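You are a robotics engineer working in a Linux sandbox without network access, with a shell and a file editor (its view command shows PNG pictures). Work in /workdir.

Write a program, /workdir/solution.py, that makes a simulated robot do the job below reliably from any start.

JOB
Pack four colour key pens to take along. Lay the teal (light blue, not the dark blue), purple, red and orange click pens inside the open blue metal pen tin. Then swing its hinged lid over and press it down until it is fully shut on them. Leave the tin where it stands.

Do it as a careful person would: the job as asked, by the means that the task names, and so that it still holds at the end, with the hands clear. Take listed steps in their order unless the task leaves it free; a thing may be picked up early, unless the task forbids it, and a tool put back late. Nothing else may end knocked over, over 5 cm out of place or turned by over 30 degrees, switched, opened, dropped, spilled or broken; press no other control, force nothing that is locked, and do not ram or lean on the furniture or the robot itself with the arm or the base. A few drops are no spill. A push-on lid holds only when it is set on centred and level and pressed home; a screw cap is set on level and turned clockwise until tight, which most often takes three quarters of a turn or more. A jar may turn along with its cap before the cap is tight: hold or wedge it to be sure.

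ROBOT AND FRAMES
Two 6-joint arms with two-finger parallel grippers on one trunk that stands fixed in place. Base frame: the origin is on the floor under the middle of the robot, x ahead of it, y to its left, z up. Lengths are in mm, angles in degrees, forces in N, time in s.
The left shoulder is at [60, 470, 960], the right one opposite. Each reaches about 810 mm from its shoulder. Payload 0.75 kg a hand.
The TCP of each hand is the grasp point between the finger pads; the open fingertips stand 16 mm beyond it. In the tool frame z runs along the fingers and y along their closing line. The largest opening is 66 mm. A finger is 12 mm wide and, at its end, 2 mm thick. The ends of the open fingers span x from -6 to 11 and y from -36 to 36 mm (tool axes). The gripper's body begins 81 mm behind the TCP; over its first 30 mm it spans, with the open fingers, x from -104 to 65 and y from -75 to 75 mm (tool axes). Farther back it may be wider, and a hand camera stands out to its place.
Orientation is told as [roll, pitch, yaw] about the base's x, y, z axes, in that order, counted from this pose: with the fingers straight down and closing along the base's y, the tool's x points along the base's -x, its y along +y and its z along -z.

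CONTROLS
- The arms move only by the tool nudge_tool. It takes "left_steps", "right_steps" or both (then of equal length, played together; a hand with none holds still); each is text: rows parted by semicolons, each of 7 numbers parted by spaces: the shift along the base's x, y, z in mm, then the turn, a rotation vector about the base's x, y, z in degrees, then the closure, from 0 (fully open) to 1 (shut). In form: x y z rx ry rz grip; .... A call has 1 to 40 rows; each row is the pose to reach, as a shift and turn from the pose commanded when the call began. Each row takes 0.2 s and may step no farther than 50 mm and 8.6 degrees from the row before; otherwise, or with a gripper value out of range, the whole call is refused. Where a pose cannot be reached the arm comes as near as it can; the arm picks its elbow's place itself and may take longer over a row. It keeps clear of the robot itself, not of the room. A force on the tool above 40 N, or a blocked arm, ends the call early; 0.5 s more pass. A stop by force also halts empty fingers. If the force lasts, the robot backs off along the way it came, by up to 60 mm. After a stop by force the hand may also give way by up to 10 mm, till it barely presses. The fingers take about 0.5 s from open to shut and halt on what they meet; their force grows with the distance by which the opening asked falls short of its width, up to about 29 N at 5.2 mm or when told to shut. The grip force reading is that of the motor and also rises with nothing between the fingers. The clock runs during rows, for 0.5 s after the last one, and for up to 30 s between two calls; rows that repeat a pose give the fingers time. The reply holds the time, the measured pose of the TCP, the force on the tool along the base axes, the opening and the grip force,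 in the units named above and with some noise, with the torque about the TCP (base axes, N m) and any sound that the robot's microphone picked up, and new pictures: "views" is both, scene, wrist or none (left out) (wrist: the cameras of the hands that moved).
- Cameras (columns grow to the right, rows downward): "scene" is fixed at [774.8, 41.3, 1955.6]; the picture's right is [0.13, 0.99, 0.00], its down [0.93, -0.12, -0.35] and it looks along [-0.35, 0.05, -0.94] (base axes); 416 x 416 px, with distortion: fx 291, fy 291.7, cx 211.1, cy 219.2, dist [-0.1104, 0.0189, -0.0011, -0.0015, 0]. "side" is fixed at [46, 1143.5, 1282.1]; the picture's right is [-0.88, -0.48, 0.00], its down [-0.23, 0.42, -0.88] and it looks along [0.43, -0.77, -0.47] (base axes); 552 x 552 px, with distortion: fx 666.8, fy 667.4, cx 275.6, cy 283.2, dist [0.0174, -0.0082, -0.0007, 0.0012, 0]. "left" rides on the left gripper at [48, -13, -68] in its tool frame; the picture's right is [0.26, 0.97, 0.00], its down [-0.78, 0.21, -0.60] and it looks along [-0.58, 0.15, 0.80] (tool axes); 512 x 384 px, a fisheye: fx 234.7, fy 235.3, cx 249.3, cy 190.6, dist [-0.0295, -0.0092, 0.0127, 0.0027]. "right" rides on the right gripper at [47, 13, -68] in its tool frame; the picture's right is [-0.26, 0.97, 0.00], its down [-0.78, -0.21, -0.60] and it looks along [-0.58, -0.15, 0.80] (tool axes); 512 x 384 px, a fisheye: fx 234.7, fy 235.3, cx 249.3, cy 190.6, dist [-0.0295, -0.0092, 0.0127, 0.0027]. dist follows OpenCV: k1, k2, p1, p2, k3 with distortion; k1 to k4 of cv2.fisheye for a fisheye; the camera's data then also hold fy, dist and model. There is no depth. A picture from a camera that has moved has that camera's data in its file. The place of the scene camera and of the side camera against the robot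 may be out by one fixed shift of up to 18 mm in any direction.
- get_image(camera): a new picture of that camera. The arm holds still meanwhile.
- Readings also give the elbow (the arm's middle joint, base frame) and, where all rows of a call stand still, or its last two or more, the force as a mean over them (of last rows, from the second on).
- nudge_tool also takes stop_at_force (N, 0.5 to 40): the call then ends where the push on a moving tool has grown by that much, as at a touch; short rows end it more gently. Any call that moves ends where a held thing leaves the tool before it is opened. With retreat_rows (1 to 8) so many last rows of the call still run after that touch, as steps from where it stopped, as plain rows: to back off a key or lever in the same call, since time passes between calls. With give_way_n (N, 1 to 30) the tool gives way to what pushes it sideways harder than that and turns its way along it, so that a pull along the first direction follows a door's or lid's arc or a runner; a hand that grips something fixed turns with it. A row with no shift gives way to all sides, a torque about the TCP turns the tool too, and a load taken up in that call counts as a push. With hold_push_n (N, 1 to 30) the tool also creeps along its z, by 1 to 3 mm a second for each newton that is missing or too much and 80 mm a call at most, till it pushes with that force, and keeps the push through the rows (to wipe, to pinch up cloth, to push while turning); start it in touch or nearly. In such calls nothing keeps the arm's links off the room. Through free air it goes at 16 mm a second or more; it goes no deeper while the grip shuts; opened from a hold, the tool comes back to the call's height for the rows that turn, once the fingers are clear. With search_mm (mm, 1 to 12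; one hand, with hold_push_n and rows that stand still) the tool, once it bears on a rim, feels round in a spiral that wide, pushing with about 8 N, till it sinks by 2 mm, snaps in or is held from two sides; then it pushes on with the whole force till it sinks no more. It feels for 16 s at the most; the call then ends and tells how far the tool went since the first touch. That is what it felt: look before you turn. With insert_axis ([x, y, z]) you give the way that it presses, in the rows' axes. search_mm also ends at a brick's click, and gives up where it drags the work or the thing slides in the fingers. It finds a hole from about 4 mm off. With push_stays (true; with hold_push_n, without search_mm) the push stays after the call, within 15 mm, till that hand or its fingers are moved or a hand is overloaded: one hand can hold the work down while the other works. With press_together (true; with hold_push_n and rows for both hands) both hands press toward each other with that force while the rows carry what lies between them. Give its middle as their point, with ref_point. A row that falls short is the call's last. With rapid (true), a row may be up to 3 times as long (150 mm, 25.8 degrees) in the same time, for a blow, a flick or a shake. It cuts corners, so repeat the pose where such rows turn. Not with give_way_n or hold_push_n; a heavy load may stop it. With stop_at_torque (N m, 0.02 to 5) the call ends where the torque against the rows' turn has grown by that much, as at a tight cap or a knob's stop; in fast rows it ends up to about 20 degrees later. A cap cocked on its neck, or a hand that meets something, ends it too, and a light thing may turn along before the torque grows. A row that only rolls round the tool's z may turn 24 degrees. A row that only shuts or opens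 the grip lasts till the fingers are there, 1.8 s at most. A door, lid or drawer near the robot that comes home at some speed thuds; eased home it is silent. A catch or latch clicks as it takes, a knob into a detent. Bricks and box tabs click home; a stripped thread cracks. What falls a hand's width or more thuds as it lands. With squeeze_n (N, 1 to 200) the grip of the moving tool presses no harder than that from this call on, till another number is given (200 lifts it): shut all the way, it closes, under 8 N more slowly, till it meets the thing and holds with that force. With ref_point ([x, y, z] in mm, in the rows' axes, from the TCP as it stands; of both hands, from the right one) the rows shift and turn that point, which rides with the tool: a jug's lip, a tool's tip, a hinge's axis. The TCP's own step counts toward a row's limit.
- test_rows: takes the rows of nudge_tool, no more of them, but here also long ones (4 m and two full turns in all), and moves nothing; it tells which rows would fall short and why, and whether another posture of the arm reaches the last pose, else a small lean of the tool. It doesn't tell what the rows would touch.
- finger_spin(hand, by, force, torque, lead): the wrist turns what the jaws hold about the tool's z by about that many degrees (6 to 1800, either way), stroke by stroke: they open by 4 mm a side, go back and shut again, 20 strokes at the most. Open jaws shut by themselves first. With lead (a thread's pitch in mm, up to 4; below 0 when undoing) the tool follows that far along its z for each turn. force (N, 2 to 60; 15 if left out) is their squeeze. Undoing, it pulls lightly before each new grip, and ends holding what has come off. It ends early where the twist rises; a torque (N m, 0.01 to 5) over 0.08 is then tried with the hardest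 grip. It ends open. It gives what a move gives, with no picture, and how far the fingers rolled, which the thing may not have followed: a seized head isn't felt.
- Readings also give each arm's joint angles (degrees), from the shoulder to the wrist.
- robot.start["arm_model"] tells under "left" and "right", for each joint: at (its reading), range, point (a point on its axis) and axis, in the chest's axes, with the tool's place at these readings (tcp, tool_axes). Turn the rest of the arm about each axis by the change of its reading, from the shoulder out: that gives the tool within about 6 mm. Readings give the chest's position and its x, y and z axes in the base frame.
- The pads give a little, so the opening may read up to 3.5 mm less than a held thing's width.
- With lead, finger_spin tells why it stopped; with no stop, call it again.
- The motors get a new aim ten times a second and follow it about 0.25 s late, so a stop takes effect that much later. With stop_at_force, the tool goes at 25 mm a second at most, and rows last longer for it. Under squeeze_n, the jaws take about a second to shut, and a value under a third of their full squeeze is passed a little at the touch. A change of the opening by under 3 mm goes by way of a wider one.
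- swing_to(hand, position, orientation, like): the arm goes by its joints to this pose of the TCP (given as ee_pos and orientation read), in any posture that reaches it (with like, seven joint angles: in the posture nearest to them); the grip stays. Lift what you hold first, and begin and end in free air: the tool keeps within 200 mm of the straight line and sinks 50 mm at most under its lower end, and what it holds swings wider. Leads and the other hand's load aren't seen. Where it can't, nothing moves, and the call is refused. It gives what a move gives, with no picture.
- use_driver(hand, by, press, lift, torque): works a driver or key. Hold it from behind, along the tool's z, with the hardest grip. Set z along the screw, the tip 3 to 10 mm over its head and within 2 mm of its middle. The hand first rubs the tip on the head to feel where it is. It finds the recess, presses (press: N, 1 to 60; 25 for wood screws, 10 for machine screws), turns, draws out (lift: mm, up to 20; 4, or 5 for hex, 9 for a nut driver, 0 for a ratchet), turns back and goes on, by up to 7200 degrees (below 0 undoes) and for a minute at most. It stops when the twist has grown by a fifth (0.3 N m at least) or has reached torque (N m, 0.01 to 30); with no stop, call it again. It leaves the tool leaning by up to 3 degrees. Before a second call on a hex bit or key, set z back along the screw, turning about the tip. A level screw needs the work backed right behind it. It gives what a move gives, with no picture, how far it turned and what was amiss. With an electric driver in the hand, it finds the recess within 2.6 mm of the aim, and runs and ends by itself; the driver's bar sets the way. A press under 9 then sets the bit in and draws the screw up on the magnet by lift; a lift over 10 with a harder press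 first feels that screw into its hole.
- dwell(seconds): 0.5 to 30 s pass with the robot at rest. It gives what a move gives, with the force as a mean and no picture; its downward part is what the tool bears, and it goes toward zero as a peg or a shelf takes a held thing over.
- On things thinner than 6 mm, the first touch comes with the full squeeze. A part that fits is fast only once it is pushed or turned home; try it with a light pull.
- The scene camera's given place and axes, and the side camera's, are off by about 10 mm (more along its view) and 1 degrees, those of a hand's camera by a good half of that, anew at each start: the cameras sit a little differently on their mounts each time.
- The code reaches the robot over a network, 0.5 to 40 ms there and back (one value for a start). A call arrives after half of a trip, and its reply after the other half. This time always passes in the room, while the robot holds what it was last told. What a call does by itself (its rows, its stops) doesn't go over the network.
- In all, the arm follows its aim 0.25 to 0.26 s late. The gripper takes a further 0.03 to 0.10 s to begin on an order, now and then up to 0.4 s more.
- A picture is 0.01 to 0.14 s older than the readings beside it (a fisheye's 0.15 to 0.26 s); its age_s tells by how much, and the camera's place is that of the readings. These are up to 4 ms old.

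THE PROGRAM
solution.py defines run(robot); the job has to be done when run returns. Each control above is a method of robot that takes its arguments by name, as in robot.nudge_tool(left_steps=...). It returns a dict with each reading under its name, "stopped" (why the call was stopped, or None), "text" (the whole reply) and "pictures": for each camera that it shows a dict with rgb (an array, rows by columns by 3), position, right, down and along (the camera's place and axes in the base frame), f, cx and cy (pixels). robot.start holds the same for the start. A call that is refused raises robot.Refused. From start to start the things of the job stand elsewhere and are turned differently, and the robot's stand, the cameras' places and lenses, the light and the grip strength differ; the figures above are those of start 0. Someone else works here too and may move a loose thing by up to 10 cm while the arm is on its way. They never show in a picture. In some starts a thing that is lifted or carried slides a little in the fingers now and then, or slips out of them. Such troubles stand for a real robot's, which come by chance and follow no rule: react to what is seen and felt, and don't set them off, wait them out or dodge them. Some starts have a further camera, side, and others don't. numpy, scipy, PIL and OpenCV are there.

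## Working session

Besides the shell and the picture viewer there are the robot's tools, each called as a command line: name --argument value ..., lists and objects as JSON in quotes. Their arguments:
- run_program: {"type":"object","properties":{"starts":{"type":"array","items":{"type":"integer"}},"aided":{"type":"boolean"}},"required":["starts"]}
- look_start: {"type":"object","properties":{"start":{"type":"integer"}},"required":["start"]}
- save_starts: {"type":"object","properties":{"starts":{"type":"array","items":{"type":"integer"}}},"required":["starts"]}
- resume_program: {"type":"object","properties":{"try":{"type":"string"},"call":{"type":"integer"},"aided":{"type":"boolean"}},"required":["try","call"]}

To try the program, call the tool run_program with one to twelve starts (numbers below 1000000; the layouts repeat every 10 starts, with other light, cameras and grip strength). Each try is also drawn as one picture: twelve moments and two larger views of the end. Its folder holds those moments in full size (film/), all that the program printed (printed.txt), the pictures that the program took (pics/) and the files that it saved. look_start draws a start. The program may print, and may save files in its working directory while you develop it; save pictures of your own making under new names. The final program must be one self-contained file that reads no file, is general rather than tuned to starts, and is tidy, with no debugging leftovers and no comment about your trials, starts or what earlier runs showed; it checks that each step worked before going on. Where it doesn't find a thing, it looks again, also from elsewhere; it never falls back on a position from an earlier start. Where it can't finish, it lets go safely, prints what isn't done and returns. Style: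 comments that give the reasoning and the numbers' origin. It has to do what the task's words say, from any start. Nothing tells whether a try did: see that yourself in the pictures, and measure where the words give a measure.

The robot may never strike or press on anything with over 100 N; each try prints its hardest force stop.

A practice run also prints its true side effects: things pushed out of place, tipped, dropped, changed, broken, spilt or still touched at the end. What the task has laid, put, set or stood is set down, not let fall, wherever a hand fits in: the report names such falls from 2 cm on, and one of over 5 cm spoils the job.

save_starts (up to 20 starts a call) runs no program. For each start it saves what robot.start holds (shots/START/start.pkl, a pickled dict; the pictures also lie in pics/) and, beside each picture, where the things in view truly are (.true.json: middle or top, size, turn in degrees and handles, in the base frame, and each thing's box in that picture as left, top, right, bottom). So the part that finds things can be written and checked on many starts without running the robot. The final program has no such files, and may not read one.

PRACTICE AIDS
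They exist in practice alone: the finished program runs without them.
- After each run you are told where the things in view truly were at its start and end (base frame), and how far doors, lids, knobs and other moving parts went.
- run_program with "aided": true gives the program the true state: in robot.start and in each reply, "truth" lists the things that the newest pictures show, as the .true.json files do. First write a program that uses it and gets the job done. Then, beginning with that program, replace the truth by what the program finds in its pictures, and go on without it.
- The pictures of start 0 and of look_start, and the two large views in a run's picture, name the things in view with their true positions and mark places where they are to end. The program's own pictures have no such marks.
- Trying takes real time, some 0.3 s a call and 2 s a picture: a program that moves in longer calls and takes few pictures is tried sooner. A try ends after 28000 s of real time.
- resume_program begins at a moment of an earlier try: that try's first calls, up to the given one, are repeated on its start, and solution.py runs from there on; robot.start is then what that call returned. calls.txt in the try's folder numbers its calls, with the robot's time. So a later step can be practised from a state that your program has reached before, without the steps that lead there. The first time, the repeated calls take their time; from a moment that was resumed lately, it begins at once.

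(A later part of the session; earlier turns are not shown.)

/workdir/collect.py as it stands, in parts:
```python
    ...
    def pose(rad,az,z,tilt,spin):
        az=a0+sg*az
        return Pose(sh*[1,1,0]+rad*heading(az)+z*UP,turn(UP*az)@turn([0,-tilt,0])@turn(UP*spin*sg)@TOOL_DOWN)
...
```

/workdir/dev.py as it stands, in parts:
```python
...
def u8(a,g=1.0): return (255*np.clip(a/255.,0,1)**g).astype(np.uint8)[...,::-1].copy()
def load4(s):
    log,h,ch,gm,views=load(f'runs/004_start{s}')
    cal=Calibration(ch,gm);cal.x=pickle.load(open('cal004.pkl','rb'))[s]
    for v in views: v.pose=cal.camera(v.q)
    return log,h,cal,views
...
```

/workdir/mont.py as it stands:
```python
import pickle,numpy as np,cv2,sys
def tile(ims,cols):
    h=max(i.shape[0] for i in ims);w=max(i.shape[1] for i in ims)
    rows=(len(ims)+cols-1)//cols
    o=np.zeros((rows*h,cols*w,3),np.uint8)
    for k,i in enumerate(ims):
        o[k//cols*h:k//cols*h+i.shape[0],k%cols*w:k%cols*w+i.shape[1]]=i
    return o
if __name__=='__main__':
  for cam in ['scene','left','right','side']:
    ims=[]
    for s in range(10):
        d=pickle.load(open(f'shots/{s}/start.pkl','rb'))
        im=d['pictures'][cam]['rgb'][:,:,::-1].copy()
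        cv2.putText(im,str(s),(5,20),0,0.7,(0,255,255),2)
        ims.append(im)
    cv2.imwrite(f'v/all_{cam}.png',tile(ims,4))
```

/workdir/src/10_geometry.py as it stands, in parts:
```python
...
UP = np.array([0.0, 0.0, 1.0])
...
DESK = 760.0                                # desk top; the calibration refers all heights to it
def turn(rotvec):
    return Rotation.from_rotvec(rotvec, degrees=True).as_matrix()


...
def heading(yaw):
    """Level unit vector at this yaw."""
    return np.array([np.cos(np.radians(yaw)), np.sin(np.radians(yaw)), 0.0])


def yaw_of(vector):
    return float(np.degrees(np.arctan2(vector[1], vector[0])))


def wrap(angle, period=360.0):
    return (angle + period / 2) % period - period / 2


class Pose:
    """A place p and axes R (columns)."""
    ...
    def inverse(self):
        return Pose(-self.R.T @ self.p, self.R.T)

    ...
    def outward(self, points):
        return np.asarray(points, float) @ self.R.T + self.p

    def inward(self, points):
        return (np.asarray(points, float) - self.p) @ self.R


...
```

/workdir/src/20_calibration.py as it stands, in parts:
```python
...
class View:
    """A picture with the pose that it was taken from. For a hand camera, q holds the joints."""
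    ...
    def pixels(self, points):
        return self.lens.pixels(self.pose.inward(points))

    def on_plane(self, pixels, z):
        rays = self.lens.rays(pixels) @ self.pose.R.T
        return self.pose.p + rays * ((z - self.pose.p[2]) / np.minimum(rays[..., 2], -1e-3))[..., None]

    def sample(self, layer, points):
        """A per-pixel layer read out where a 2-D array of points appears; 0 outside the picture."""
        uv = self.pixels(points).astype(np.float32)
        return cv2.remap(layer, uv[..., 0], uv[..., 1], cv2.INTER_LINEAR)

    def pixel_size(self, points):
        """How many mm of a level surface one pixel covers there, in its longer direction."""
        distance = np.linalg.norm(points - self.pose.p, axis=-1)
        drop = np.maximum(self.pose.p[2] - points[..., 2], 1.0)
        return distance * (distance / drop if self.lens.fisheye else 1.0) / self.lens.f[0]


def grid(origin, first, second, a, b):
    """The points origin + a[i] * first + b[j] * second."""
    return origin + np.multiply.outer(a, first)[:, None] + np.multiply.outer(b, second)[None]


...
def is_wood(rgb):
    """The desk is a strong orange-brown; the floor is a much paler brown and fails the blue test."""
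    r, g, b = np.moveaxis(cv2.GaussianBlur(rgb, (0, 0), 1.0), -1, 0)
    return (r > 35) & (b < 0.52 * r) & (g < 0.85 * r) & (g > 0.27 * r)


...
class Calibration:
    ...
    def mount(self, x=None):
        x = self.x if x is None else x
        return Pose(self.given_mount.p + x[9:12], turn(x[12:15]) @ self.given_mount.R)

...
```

View /workdir/v/a.png

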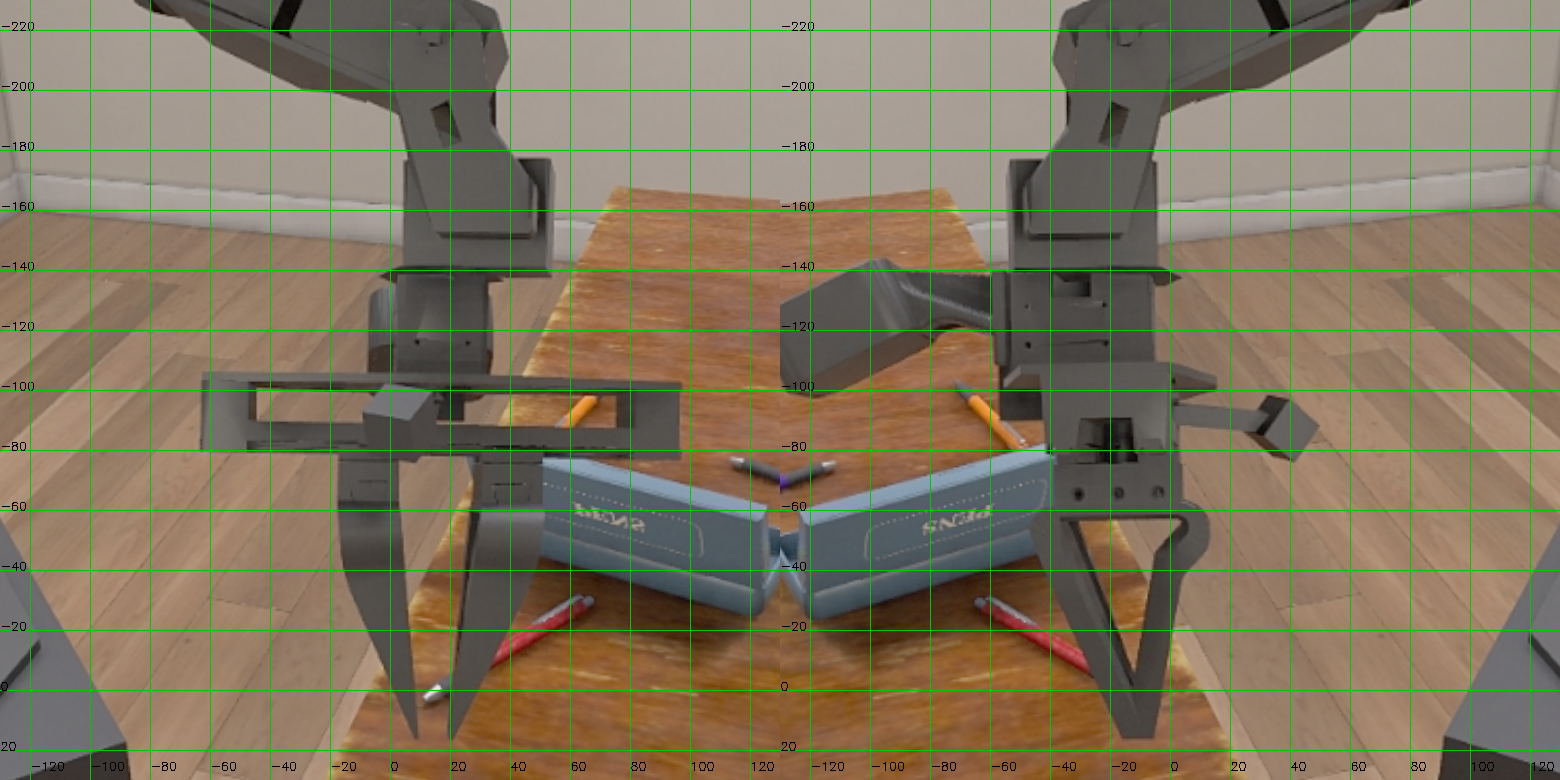

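```bash
cd /workdir; cat > src/30_things.py <<'E'


# ---------------------------------------------------------------- the hand's shape

# Measured from pictures of the hand. Each row: height above the fingertips, the finger's x range,
# and its inner and outer face counted from half the opening. The fingers are wedges.
FINGER = np.array([[0, -3, 8, 0, 1.5], [45, -21, 19, 4, 24], [62, -27, 29, 6, 28], [94, -27, 29, 6, 28]], float)
# Boxes (x, y, height ranges): the rail that the fingers run on, the housing ahead, the hand camera, the wrist.
BODY = [((-24, 24), (-77, 77), (94, 124)), ((-110, -40), (-24, 24), (112, 160)),
        ((24, 68), (-28, 28), (82, 116)), ((-36, 36), (-36, 36), (116, 220))]


def box_points(ranges, spacing=11.0):
    """Points on the surface of a box."""
    axes = [np.linspace(low, high, int(np.ceil((high - low) / spacing)) + 1) for low, high in ranges]
    points = np.stack(np.meshgrid(*axes, indexing="ij"), -1).reshape(-1, 3)
    return points[np.isin(np.arange(len(points)), np.nonzero((points[:, :, None] == ranges).any((1, 2))))]


BODY_POINTS = np.concatenate([box_points(np.array(box, float)) for box in BODY]) * [1, 1, -1]


def finger_points(opening, side):
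    """Points on one finger, in the axes of the fingertips' pose."""
    heights = np.linspace(0, FINGER[-1, 0], 17)
    x0, x1, inner, outer = (np.interp(heights, FINGER[:, 0], FINGER[:, k]) for k in range(1, 5))
    return np.concatenate([np.c_[x0 + part * (x1 - x0), side * (opening / 2 + face), -heights]
                           for part in np.linspace(0, 1, 5) for face in (inner, outer)])


def hand_points(opening):
    return np.concatenate([finger_points(opening, 1), finger_points(opening, -1), BODY_POINTS])


def hide_fingers(view, mount):
    """Mark the pixels that the fingers cover as unusable."""
    for side in (1, -1):
        points = finger_points(view.opening, side)
        outline = cv2.convexHull(np.round(view.lens.pixels(mount.inward(points))).astype(np.int32))
        cv2.fillConvexPoly(view.usable, outline, 0.0)
    view.usable = cv2.erode(view.usable, np.ones((3, 3)))


def box_distance(points, low, high):
    """The least distance from the points to an upright box; 0 inside it."""
    return float(np.linalg.norm(np.maximum(np.maximum(low - points, points - high), 0), axis=-1).min())


def climb(score, x, steps):
    """Raise a score by trying each number up and down, in ever finer steps."""
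    x = np.array(x, float)
    best = score(x)
    for step in steps:
        for _ in range(40):
            before = best
            for move in np.r_[np.diag(step), -np.diag(step)]:
                value = score(x + move) if move.any() else best
                if value > best:
                    best, x = value, x + move
            if best == before:
                break
    return x, best


# ---------------------------------------------------------------- the tin

# The tin's axes: origin on the desk under its middle, x along it, y toward the hinge. Sizes are
# fitted to its outline in pictures; floor and inner width are those of the tin's stated inside.
TIN_HALF = np.array([95.0, 36.5, 24.5])     # half length, half width, height
TIN_CORNER = 8.0
INSIDE_HALF = np.array([90.0, 32.5])
FLOOR = 4.0
HINGE = np.array([0.0, 39.0, 25.0])
LID_LOW, LID_HIGH = np.array([-95.5, -78.5, -7.0]), np.array([95.5, 0.0, 3.0])   # the shut lid, from the hinge
LID_OPEN = 115.0


class Tin:
    def __init__(self, x, y, yaw, lid=LID_OPEN, agreement=0.0):
        self.numbers = np.array([x, y, yaw, lid], float)
        self.yaw, self.lid, self.agreement = yaw, lid, agreement
        self.frame = Pose([x, y, DESK], turn(yaw * UP))
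        self.lid_frame = self.frame @ Pose(HINGE, turn([-lid, 0, 0]))

    def solids(self):
        """Corner points of the body and of the lid."""
        corners = np.array([(TIN_HALF[:2] - TIN_CORNER) * np.sign(heading(a)[:2]) + TIN_CORNER * heading(a)[:2]
                            for a in np.arange(7.5, 360, 25.0)])
        body = np.concatenate([np.c_[corners, np.full(len(corners), z)] for z in (0, TIN_HALF[2])])
        lid = np.stack(np.meshgrid(*zip(LID_LOW, LID_HIGH)), -1).reshape(-1, 3)
        return self.frame.outward(body), self.lid_frame.outward(lid)

    def lid_distance(self, points):
        return box_distance(self.lid_frame.inward(points), LID_LOW, LID_HIGH)

    def distance(self, points):
        return min(self.lid_distance(points), box_distance(self.frame.inward(points), TIN_HALF * [-1, -1, 0], TIN_HALF))


def tin_evidence(view):
    """+1 where a pixel is blue, -1 where it is brown, 0 where it is grey or hidden. Halfway between
    the tin's blue and the desk's brown, blue is a little under red, so the zero lies there."""
    r, _, b = np.moveaxis(view.rgb, -1, 0)
    blue = np.clip(1.2 + (b - r) / (b + r + 10) / 0.12, -1, 1)
    return (blue * np.clip((view.rgb.max(-1) - view.rgb.min(-1) - 8) / 10, 0, 1) * view.usable).astype(np.float32)


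def blue_patches(view, least=5000.0):
    """Middles of the blue patches that are large enough for the tin (mm^2), largest first."""
    r, g, b = np.moveaxis(cv2.GaussianBlur(view.rgb, (0, 0), 1.0), -1, 0)
    blue = (b > 1.18 * r) & (b > r + 10) & (g > r + 0.3 * (b - r)) & (view.usable > 0)
    labels, count = ndimage.label(ndimage.binary_closing(blue, iterations=2))
    patches = []
    for label in 1 + np.nonzero(np.bincount(labels.ravel(), minlength=count + 1)[1:] > 60)[0]:
        rows, columns = np.nonzero(labels == label)
        points = view.on_plane(np.c_[columns, rows], DESK + 35)
        hull = cv2.convexHull(points[:, :2].astype(np.float32))
        if least < cv2.contourArea(hull) < 90000 and min(cv2.minAreaRect(hull)[1]) > 40:
            patches.append((len(rows), points.mean(0)))
    return [middle for _, middle in sorted(patches, key=lambda patch: -patch[0])]


class Outline:
    """Scores a guess of the tin by the blue that its outline holds in some views."""

    def __init__(self, views, around, cell):
        steps = np.arange(-260, 260, cell)
        self.points = grid(np.r_[around[:2], DESK + TIN_HALF[2]], np.eye(3)[0], np.eye(3)[1], steps, steps)
        self.cell, self.eyes = cell, [view.pose.p for view in views]
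        # Cells count by the pixels that they are made of, up to one pixel per mm.
        self.maps = [view.sample(tin_evidence(view), self.points)
                     * np.minimum(1, view.pixel_size(self.points) ** -2.0).astype(np.float32) for view in views]

    def masks(self, tin):
        solids = tin.solids()
        for eye in self.eyes:
            mask = np.zeros(self.points.shape[:2], np.uint8)
            for solid in solids:
                drop = np.maximum(eye[2] - solid[:, 2], 10.0)
                cast = eye + (solid - eye) * ((eye[2] - self.points[0, 0, 2]) / drop)[:, None]
                cells = (cast - self.points[0, 0])[:, 1::-1] / self.cell
                cv2.fillConvexPoly(mask, cv2.convexHull(np.round(16 * cells).astype(np.int32)), 1, cv2.LINE_8, 4)
            yield mask

    def score(self, numbers):
        return sum(cv2.mean(m, mask)[0] * cv2.countNonZero(mask) for m, mask in zip(self.maps, self.masks(Tin(*numbers))))

    def agreement(self, numbers):
        """The share of blue within the outline, against brown within it and blue just outside it."""
        good = bad = 0.0
        size = 2 * int(12 / self.cell) + 1
        for m, mask in zip(self.maps, self.masks(Tin(*numbers))):
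            inside, around = m[mask > 0], m[cv2.dilate(mask, np.ones((size, size))) > mask]
            good += inside[inside > 0].sum()
            bad += around[around > 0].sum() - inside[inside < 0].sum()
        return good / (good + bad + 300 / self.cell ** 2)


def refine_tin(views, tin, free_lid=False):
    """The tin near a guess that is right to some millimetres."""
    outline = Outline(views, tin.frame.p, 0.7)
    step = np.array([1, 1, 0.7, 1.5 * free_lid])
    numbers, _ = climb(outline.score, tin.numbers, [2 * step, 0.6 * step, 0.25 * step])
    return Tin(*numbers, outline.agreement(numbers))


def find_tin(views, around, lids=(LID_OPEN,)):
    """The tin within some centimetres of a place, at any turn."""
    outline = Outline(views, around, 4.0)
    step = np.array([1, 1, 0.6, 0])
    guesses = [climb(outline.score, [around[0], around[1], yaw, lid], [16 * step, 6 * step, 2 * step])
               for yaw in range(0, 360, 30) for lid in lids]
    return refine_tin(views, Tin(*max(guesses, key=lambda guess: guess[1])[0]), free_lid=len(lids) > 1)


# ---------------------------------------------------------------- the pens

COLOURS = ("teal", "purple", "red", "orange")
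PEN_RADIUS = 5.0
# Along a pen, from its middle toward its point (measured in pictures): the coloured barrel, the
# part of it under the silver clip, the dark grey grip, and both ends.
BARREL, CLIP, GRIP, PEN_HALF = (-63, 32), (-63, -19), (32, 62), 72.5


class Pen:
    def __init__(self, middle, yaw, quality=1.0, pixel=1.0):
        self.middle, self.yaw, self.along = np.array(middle, float), yaw, heading(yaw)
        self.quality, self.pixel = quality, pixel

    def points(self):
        return self.middle + np.outer(np.linspace(-PEN_HALF, PEN_HALF, 19), self.along)


def pen_layers(view, colour):
    """Per pixel: the barrel's colour, the grip's grey, the clip's silver, and whether it is in view."""
    hue, saturation, value = np.moveaxis(cv2.cvtColor(view.rgb / 255, cv2.COLOR_RGB2HSV), -1, 0)
    # Measured hues: teal 201-210, the tin 208 but far paler, the dark blue pen 230-237,
    # purple 250-256, red 357-5, the desk 18-26, orange 21-28.
    if colour == "teal":
        barrel = (abs(hue - 201) < 16) & (saturation > 0.62)
    elif colour == "purple":
        barrel = (abs(hue - 264) < 20) & (saturation > 0.42)
    elif colour == "red":
        barrel = (abs(wrap(hue - 353)) < 14) & (saturation > 0.5)
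    else:
        # Orange has the desk's hue, but is at least 1.8 times as bright as the wood around it.
        wood = (is_wood(view.rgb) * view.usable).astype(np.float32)
        usual = np.median(value[wood > 0]) if wood.any() else 0.4
        plain = wood * (value < 1.6 * usual)
        around = (cv2.GaussianBlur(value * plain, (0, 0), 12) + 0.1 * usual) / (cv2.GaussianBlur(plain, (0, 0), 12) + 0.1)
        barrel = (abs(hue - 23) < 11) & (saturation > 0.62) & (value > 1.42 * around)
    barrel &= value > 0.15
    grey = (saturation < 0.4) & (value < 0.5)
    silver = (saturation < 0.45) & (value > 0.35)
    return np.dstack([barrel, grey, silver, np.ones_like(grey)]).astype(np.float32) * view.usable[..., None]


def slide_pen(view, layers, origin, along, across, shifts):
    """Fit the pen's pattern along a line: the best shift of its middle from the origin, and the
    share of the pattern that is seen there (what is hidden counts neither for nor against)."""
    steps = np.arange(-190.0, 191.0)
    strip = view.sample(layers, grid(origin, along, across, steps, np.arange(-14.0, 15.0)))
    barrel, grey, silver, seen = np.moveaxis(strip[:, 11:18].mean(1), -1, 0)
    barrel = np.minimum(1, 2 * np.maximum(barrel, strip[:, 9:20, 0].mean(1)))
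    # Colour on both sides means a broad thing such as the tin, not a pen.
    broad = np.minimum(strip[:, :5, 0].mean(1), strip[:, -5:, 0].mean(1))
    zones = [((CLIP[1], BARREL[1]), 2 * np.minimum(1, barrel + 0.4 * silver) - seen - 3 * broad),
             (CLIP, 2 * np.minimum(1, barrel + 0.8 * silver) - seen - 3 * broad),
             (GRIP, 2 * np.minimum(1, 1.3 * grey) - seen - barrel),
             ((BARREL[0] - 22, BARREL[0] - 2), -2 * barrel), ((GRIP[1], GRIP[1] + 20), -2 * barrel)]
    total = np.zeros(len(shifts))
    for (low, high), evidence in zones:
        summed = np.r_[0, np.cumsum(evidence)]
        total += summed[shifts + high + 190] - summed[shifts + low + 190]
    best = np.nonzero(total > total.max() - 0.5)[0]
    return float(np.mean(shifts[best])), float(total.max() / (GRIP[1] - BARREL[0]))


def find_pens(view, colour, z):
    """All that looks like a pen of this colour with its axis at height z, the best first."""
    layers = pen_layers(view, colour)
    labels, count = ndimage.label(cv2.dilate(layers[..., 0], np.ones((3, 3))) > 0)
    rows, columns = np.nonzero(layers[..., 0])
    if len(rows) == 0:
        return []
    points, labels = view.on_plane(np.c_[columns, rows], z), labels[rows, columns]
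    sizes = view.pixel_size(points)
    pens = []
    for label in np.nonzero(np.bincount(labels[sizes < 4.5], minlength=count + 1) >= 12)[0]:
        chosen = (labels == label) & (sizes < 4.5)
        for _ in range(3):
            # Highlights and the clip break the barrel up: gather what lies on the same line.
            middle = np.average(points[chosen], axis=0, weights=sizes[chosen] ** 2)
            along = np.linalg.svd((points[chosen] - middle) * sizes[chosen, None], full_matrices=False)[2][0]
            across = np.cross(UP, along)
            chosen = (abs((points - middle) @ across) < 7) & (abs((points - middle) @ along) < 75)
            if chosen.sum() < 12:
                break
        else:
            fits = [(*slide_pen(view, layers, middle, sign * along, across, np.arange(-60, 61)), sign) for sign in (1, -1)]
            shift, quality, sign = max(fits, key=lambda fit: fit[1])
            if quality > 0.4:
                pen = Pen(middle + shift * sign * along, yaw_of(sign * along), quality, float(np.median(sizes[chosen])))
                pens.append(centre_pen(view, layers, pen))
    return sorted(pens, key=lambda pen: -pen.quality)


def centre_pen(view, layers, pen):
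    """Lay the axis through the bare barrel and the grip; the clip stands proud and would skew it."""
    across, offsets = np.cross(UP, pen.along), np.arange(-9.0, 9.1, 0.5)
    sides = []
    for layer, (low, high) in ((0, (CLIP[1] + 2, BARREL[1] - 2)), (1, (GRIP[0] + 2, GRIP[1] - 4))):
        strip = view.sample(layers, grid(pen.middle, pen.along, across, np.arange(low, high, 1.0), offsets))
        profile = strip[..., layer].mean(0)
        # A grip that is partly hidden or lies against more grey has no clear middle.
        if strip[..., 3].mean() < 0.95 or not 4 < 0.5 * profile.sum() < 13:
            break
        sides.append(((low + high) / 2, profile @ offsets / profile.sum()))
    if not sides:
        return pen
    slope = (sides[1][1] - sides[0][1]) / (sides[1][0] - sides[0][0]) if len(sides) == 2 else 0.0
    # The barrel's own line is as good a guess of the turn as this short baseline, so they share it.
    return Pen(pen.middle + sides[0][1] * across, pen.yaw + np.degrees(slope) / 2, pen.quality, pen.pixel)
E
cat > t7.py <<'E'
from dev import *
out=[]
for s in range(10):
    log,h,cal,views=load4(s)
    for v in views: hide_fingers(v,cal.mount())
    T={t['name']:t for t in log[0][2]['truth'] if 'centre' in t}
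    t0=time.time()
    sc=View(log[0][2]['pictures']['scene'])
    bp=blue_patches(sc)
    tin=find_tin(views[:8],bp[0]);t1=time.time()
    tt=T['pen tin'];G=Pose([*tt['centre'][:2],760],turn(UP*tt['yaw']))@tin.frame.inverse()
    print(s,'patches',len(bp),(bp[0]-tt['centre'])[:2].round(),'tin',(tin.frame.p-tt['centre'])[:2],'%.1f'%wrap(tin.yaw-tt['yaw']),'ag %.2f'%tin.agreement,'%.1fs'%(t1-t0),'single',' '.join('%.2f'%Outline([v],tin.frame.p,2.).agreement(tin.numbers) for v in views))
    for k in COLOURS:
        t=T[k+' click pen'];d=heading(t['yaw']);c=np.array(t['centre'])-2.5*d
        good=[];bad=[]
        for i,v in enumerate(views+[sc]):
            seen=[]
            for p in find_pens(v,k,765):
                if any(np.linalg.norm(p.middle-o)<10 for o in seen): continue
                seen.append(p.middle)
                e=(G.outward(p.middle) if v is not sc else p.middle)-c
                if np.linalg.norm(e)<40: good.append((i,p.quality,e@d,e@np.cross(UP,d),wrap(p.yaw-t['yaw']-wrap(tin.yaw-tt['yaw']))))
                else: bad.append('%d q%.2f %s'%(i,p.quality,p.middle[:2].round()))
        g=np.array([x for x in good if x[0]<12]).reshape(-1,5)
        hi=g[g[:,1]>.7]
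        print('   ',k,'views',g[:,0].astype(int),'q',(g[:,1]*10).astype(int),'spread',np.ptp(hi[:,2:],axis=0) if len(hi) else '', 'scene' if any(x[0]==12 for x in good) else '','BAD' if bad else '',*bad)
    if s in(0,4): out.append(u8(views[1].rgb*(.5+.5*views[1].usable[...,None]),.6))
cv2.imwrite('v/a.png',tile(out,2))
E
python3 t7.py
```

```text
0 patches 1 [-21.  15.] tin [-3.  -0.5] 0.2 ag 0.98 3.6s single 0.96 0.89 0.72 0.00 0.92 0.96 0.94 0.97 0.91 0.95 0.00 0.72
    teal views [ 0  1  2  3  4 10] q [5 7 7 8 7 7] spread [2.9 1.5 2.6]  
    purple views [ 0  4  5  6  7  8 11] q [9 9 9 9 7 9 9] spread [4.6 1.5 1.5] scene BAD 0 q0.49 [666. 633.] 7 q0.47 [666. 635.]
    red views [0 1 2 6] q [9 9 9 9] spread [3.4 0.6 3.1]  
    orange views [1 6 8] q [4 8 5] spread [0. 0. 0.]  
1 patches 6 [-17. -22.] tin [-5.9 -6.1] -1.2 ag 0.98 4.3s single 0.95 0.93 0.46 0.00 0.88 0.96 0.89 0.96 0.91 0.90 0.00 0.22
    teal views [ 1  6  7  8 11] q [6 8 5 9 4] spread [1.3 2.5 0.8] scene 
    purple views [ 0  1  3  4  6  7  9 10] q [9 9 9 9 8 6 9 4] spread [4.3 0.3 1. ] scene 
    red views [0 4 7] q [9 4 9] spread [0.7 0.1 1.5] scene 
    orange views [0 1 2 3 6] q [7 9 9 4 9] spread [2.1 1.1 3. ]  
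2 patches 1 [-16.  34.] tin [2.4 7.9] 1.0 ag 0.98 3.7s single 0.97 0.94 0.87 0.59 0.00 0.34 0.94 0.92 0.00 0.00 0.00 0.00
    teal views [0 1 4 5 6 7] q [6 8 9 4 9 9] spread [2.5 1.3 1.5] scene 
    purple views [0 1 2 3 4 9] q [9 6 9 9 9 6] spread [5.3 0.5 0.9] scene 
    red views [ 1  6  7  8 11] q [6 9 9 9 5] spread [2.3 2.  1.9] scene BAD 12 q0.44 [  593. -1225.]
    orange views [ 0  1  2  3  4 10] q [9 8 8 9 9 9] spread [3.3 1.6 3.5] scene 
3 patches 1 [-15.  24.] tin [12.9 -6.3] -0.4 ag 0.98 4.1s single 0.96 0.93 0.59 0.00 0.00 0.93 0.94 0.95 0.12 0.75 0.00 0.00
    teal views [1 2] q [4 9] spread [0. 0. 0.]  
    purple views [ 0  4  5  6  7  8 11] q [9 9 9 9 6 8 9] spread [4.2 1.  0.8] scene 
    red views [ 0  1  2  3  4  9 10] q [9 9 5 9 9 9 6] spread [3.6 1.6 0.8] scene 
    orange views [4 6 7] q [9 7 9] spread [4.  2.4 1.2] scene 
4 patches 1 [-21.   9.] tin [-2.4  3.6] 0.6 ag 0.98 3.9s single 0.97 0.95 0.78 0.00 0.00 0.72 0.96 0.82 0.00 0.55 0.00 0.00
    teal views [7] q [7] spread [0. 0. 0.] scene 
    purple views [ 0  1  2  3  4  9 10] q [9 8 8 9 9 9 7] spread [7.1 0.4 2.2] scene 
    red views [0 2 4 5 6 7 9] q [9 6 9 9 9 9 9] spread [4.2 1.8 3.4] scene 
    orange views [ 0  1  2  3  4 10] q [5 7 8 9 6 4] spread [2.9 0.8 1.7] scene 
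5 patches 1 [-18. -25.] tin [-13.6  15.2] 1.6 ag 0.98 3.6s single 0.96 0.93 0.71 0.00 0.94 0.95 0.96 0.98 0.87 0.94 0.00 0.84
    teal views [0 1 2 5 6 7 9] q [5 7 4 9 8 8 6] spread [1.5 1.9 1.7] scene 
    purple views [ 0  4  5  6  7  8 11] q [7 9 9 6 4 8 9] spread [4.4 0.7 4.3] scene 
    red views [ 0  1  3  4  6  7  9 10] q [9 9 9 9 8 9 9 9] spread [3.1 1.  2.6] scene 
    orange views [ 4  7 11] q [6 6 5] spread  scene 
6 patches 1 [ -9. -17.] tin [ 1.1 -5.3] -0.2 ag 0.98 3.8s single 0.96 0.93 0.74 0.00 0.90 0.97 0.93 0.96 0.58 0.80 0.00 0.01
    teal views [ 0  6  7  8 11] q [5 4 6 9 8] spread [2.1 0.7 0.2] scene 
    purple views [ 0  1  2  3  4  5  9 10] q [9 9 8 9 9 5 7 9] spread [3.6 0.8 2.7] scene 
    red views [6 8] q [9 9] spread [3.4 0.1 0.6] scene 
    orange views [0 1 2 3 6] q [8 7 9 6 7] spread [3.1 0.7 3.5] scene 
7 patches 1 [-38.  -3.] tin [5.4 5.8] 0.4 ag 0.99 3.9s single 0.97 0.96 0.81 0.00 0.84 0.94 0.93 0.97 0.00 0.09 0.00 0.00
    teal views [ 0  1  3  4  9 10] q [9 8 9 9 9 9] spread [6.1 0.6 0.4] scene 
    purple views [ 0  4  5  6  7  8 11] q [9 9 9 9 9 9 9] spread [5.2 0.4 4.5] scene 
    red views [ 0  1  2  3  4 10] q [9 9 9 9 9 6] spread [2.3 1.  2.8] scene 
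    orange views [6 8] q [6 7] spread [0. 0. 0.] scene 
8 patches 1 [ 10. -12.] tin [ 1.8 -1.2] -0.5 ag 0.98 3.6s single 0.96 0.95 0.85 0.00 0.82 0.93 0.92 0.96 0.78 0.88 0.00 0.00
    teal views [ 0  1  3  4  9 10] q [8 6 8 8 7 5] spread [2.5 0.5 2.5] scene 
    purple views [ 1  4  6  7  8 11] q [9 9 9 9 7 9] spread [4.9 1.3 3.2] scene 
    red views [ 0  1  2  3  4 10] q [9 9 9 9 9 8] spread [3.6 0.8 2. ] scene 
    orange views [6 8] q [8 5] spread [0. 0. 0.] scene 
9 patches 1 [-17.  11.] tin [1. 6.] 0.4 ag 0.98 3.1s single 0.96 0.94 0.86 0.00 0.84 0.94 0.93 0.97 0.76 0.92 0.00 0.00
    teal views [ 1  6  7  8 11] q [7 5 8 8 9] spread [4.1 1.6 0.6] scene 
    purple views [ 0  1  2  3  4  5  9 10] q [9 9 9 9 9 9 7 5] spread [5.3 1.4 2.6] scene 
    red views [0 1] q [9 5] spread [0. 0. 0.] scene BAD 4 q0.46 [  636. -1239.]
    orange views [ 0  1  3  4  6  9 10] q [9 8 9 8 4 9 7] spread [4.4 2.  2.8] scene 
```

View /workdir/v/a.png

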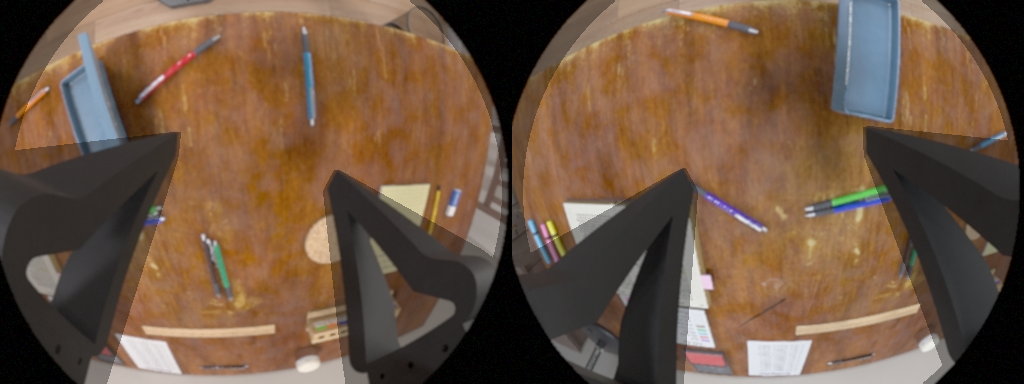

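```bash
cd /workdir; ls; wc -l src/*; cat src/10_geometry.py; cat devtail.py; cat dev.py
```

```text
an2.py
ba0.py
cal004.pkl
collect.py
collect2.py
dev.py
devtail.py
gauge004.pkl
kin0.py
lib0.py
mont.py
pics
runs
shots
solution.py
src
start0
summ.py
t1.py
t2.py
t3.py
t4.py
t5.py
t6.py
t7.py
v
  144 src/10_geometry.py
  220 src/20_calibration.py
  283 src/30_things.py
  647 total
import cv2
import numpy as np
from scipy import ndimage
from scipy.spatial.transform import Rotation

# ---------------------------------------------------------------- geometry

UP = np.array([0.0, 0.0, 1.0])
TOOL_DOWN = np.diag([-1.0, 1.0, -1.0])      # tool axes at orientation [0, 0, 0]
TIP = np.array([0.0, 0.0, 16.0])            # the fingertips, from the TCP in tool axes
FULL_OPENING = 66.0
DESK = 760.0                                # desk top; the calibration refers all heights to it


def turn(rotvec):
    return Rotation.from_rotvec(rotvec, degrees=True).as_matrix()


def rotvec(matrix):
    return Rotation.from_matrix(matrix).as_rotvec(degrees=True)


def heading(yaw):
    """Level unit vector at this yaw."""
    return np.array([np.cos(np.radians(yaw)), np.sin(np.radians(yaw)), 0.0])


def yaw_of(vector):
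    return float(np.degrees(np.arctan2(vector[1], vector[0])))


def wrap(angle, period=360.0):
    return (angle + period / 2) % period - period / 2


class Pose:
    """A place p and axes R (columns)."""

    def __init__(self, p, R):
        self.p, self.R = np.array(p, float), np.array(R, float)

    def __matmul__(self, other):
        return Pose(self.p + self.R @ other.p, self.R @ other.R)

    def inverse(self):
        return Pose(-self.R.T @ self.p, self.R.T)

    def shifted(self, by):
        return Pose(self.p + by, self.R)

    def outward(self, points):
        return np.asarray(points, float) @ self.R.T + self.p

    def inward(self, points):
        return (np.asarray(points, float) - self.p) @ self.R


class Lens:
    """Maps between directions in a camera's axes (right, down, along) and pixels."""

    def __init__(self, picture):
        self.f = np.array([picture["f"], picture.get("fy", picture["f"])], float)
        self.c = np.array([picture["cx"], picture["cy"]], float)
        self.k = np.array(picture.get("dist", np.zeros(5)), float)
        self.fisheye = picture.get("model") == "fisheye"

    def _spread(self, angle):
        a2, k = angle * angle, self.k
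        return 1 + a2 * (k[0] + a2 * (k[1] + a2 * (k[2] + a2 * k[3])))

    def pixels(self, points):
        x, y, z = points[..., 0], points[..., 1], points[..., 2]
        if self.fisheye:
            r = np.hypot(x, y) + 1e-9
            angle = np.arctan2(r, z)
            gain = angle * self._spread(angle) / r
            return np.stack([x * gain, y * gain], -1) * self.f + self.c
        # The polynomial folds back far outside the picture, so the radius is capped there.
        z = np.maximum(z, np.hypot(x, y) / 1.6 + 1e-9)
        x, y = x / z, y / z
        r2 = x * x + y * y
        k1, k2, p1, p2, k3 = self.k
        gain = 1 + r2 * (k1 + r2 * (k2 + r2 * k3))
        return np.stack([x * gain + 2 * p1 * x * y + p2 * (r2 + 2 * x * x),
                         y * gain + 2 * p2 * x * y + p1 * (r2 + 2 * y * y)], -1) * self.f + self.c

    def rays(self, pixels):
        d = (np.asarray(pixels, float) - self.c) / self.f
        if self.fisheye:
            r = np.linalg.norm(d, axis=-1) + 1e-12
            angle = r
            for _ in range(10):
                angle = r / self._spread(angle)
            return np.concatenate([d * (np.sin(angle) / r)[..., None], np.cos(angle)[..., None]], -1)
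        d = cv2.undistortPoints(d.reshape(-1, 1, 2), np.eye(3), self.k).reshape(d.shape)
        d = np.concatenate([d, np.ones(d.shape[:-1] + (1,))], -1)
        return d / np.linalg.norm(d, axis=-1, keepdims=True)


def camera_pose(picture):
    """The camera's pose as given, with its rounded axes made orthogonal again."""
    u, _, vt = np.linalg.svd(np.array([picture["right"], picture["down"], picture["along"]], float).T)
    return Pose(picture["position"], u @ vt)


class Chain:
    """The arm's six joints as robot.start describes them. Poses are those of the fingertips."""

    def __init__(self, start, hand):
        model = start["arm_model"][hand]
        self.used = [i for i, axis in enumerate(model["axis"]) if np.linalg.norm(axis) > 0.5]
        chest = Pose(start["chest position"], np.array(start["chest axes"]).T)
        self.at = np.array(model["at"])[self.used]
        self.limits = np.array(model["range"])[self.used]
        axes = np.array(model["axis"])[self.used] @ chest.R.T
        self.axes = axes / np.linalg.norm(axes, axis=1, keepdims=True)
        self.points = chest.outward(np.array(model["point"])[self.used])
        tool = Rotation.from_matrix(np.array(model["tool_axes"]).T).as_matrix()
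        self.tips = chest @ Pose(model["tcp"], tool) @ Pose(TIP, np.eye(3))
        self.shoulder = self.points[1]

    def forward(self, q):
        """The fingertips' pose, and each joint's axis and a point on it."""
        R, t = np.eye(3), np.zeros(3)
        axes, points = [], []
        for axis, point, step in zip(self.axes, self.points, turn(self.axes * (q - self.at)[:, None])):
            axes.append(R @ axis)
            points.append(R @ point + t)
            R = R @ step
            t = points[-1] - R @ point
        return Pose(t, R) @ self.tips, np.array(axes), np.array(points)

    def solve(self, pose, q):
        """Joint angles for a pose, by damped Newton steps from q; None if it is out of reach."""
        q = np.array(q, float)
        for _ in range(40):
            now, axes, points = self.forward(q)
            miss = np.r_[pose.p - now.p, 4 * rotvec(pose.R @ now.R.T)]
            if np.abs(miss).max() < 0.02:
                return q
            J = np.r_[np.radians(np.cross(axes, now.p - points)).T, 4 * axes.T]
            step = np.linalg.solve(J.T @ J + 0.002 * np.eye(6), J.T @ miss)
            q += step / max(1.0, np.abs(step).max() / 25)
        return None


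# ==== development wrapper ====
import pickle as _pk, time as _tm, traceback as _tb
class _Log:
    def __init__(s, robot):
        s._r = robot; s.start = robot.start; s.Refused = robot.Refused; s.log = [("start", {}, robot.start)]
    def __getattr__(s, n):
        f = getattr(s._r, n)
        def g(**k):
            r = f(**k); s.log.append((n, k, r))
            if r.get("stopped"): print("   [stop]", len(s.log) - 1, r["stopped"])
            for line in r.get("text", "").split("\n"):
                if "sound" in line or "heard" in line: print("   [sound]", len(s.log) - 1, line)
            return r
        return g
_run = run
def run(robot):
    L = _Log(robot); t = _tm.time()
    globals()["_L"] = L
    try: _run(L)
    finally:
        _pk.dump(L.log, open("log.pkl", "wb"))
        print("real %.0f s cpu %.0f s calls %d" % (_tm.time() - t, _tm.process_time(), len(L.log)))
import glob,pickle,sys,time,os
exec(''.join(open(f).read() for f in sorted(glob.glob('/workdir/src/*.py'))))
from mont import tile
np.set_printoptions(precision=1,suppress=True,linewidth=200)
def readpose(r,h):
    R=Rotation.from_euler('xyz',r[h+'_orientation'],degrees=True).as_matrix()@TOOL_DOWN
    return Pose(r[h+'_ee_pos'],R)@Pose(TIP,np.eye(3))
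def load(d):
    log=pickle.load(open(d+'/log.pkl','rb'));s=log[0][2]
    h='left' if any('left_steps' in l[1] for l in log) else 'right'
    ch=Chain(s,h);gm=readpose(s,h).inverse()@camera_pose(s['pictures'][h])
    views=[];last=s
    for k,(n,a,r) in enumerate(log[1:],1):
        if h+'_ee_pos' in r: last=r
        if h in r.get('pictures',{}):
            p=r['pictures'][h]
            q=ch.solve(camera_pose(p)@gm.inverse(),np.array(last[h+'_joint angles'])[ch.used])
            v=View(p,q,last[h+'_gripper_width']);v.k=k;v.truth=r.get('truth');views.append(v)
    return log,h,ch,gm,views
def u8(a,g=1.0): return (255*np.clip(a/255.,0,1)**g).astype(np.uint8)[...,::-1].copy()
def load4(s):
    log,h,ch,gm,views=load(f'runs/004_start{s}')
    cal=Calibration(ch,gm);cal.x=pickle.load(open('cal004.pkl','rb'))[s]
    for v in views: v.pose=cal.camera(v.q)
    return log,h,cal,views
def gauge(s): return Pose(*pickle.load(open('gauge004.pkl','rb'))[s])
```

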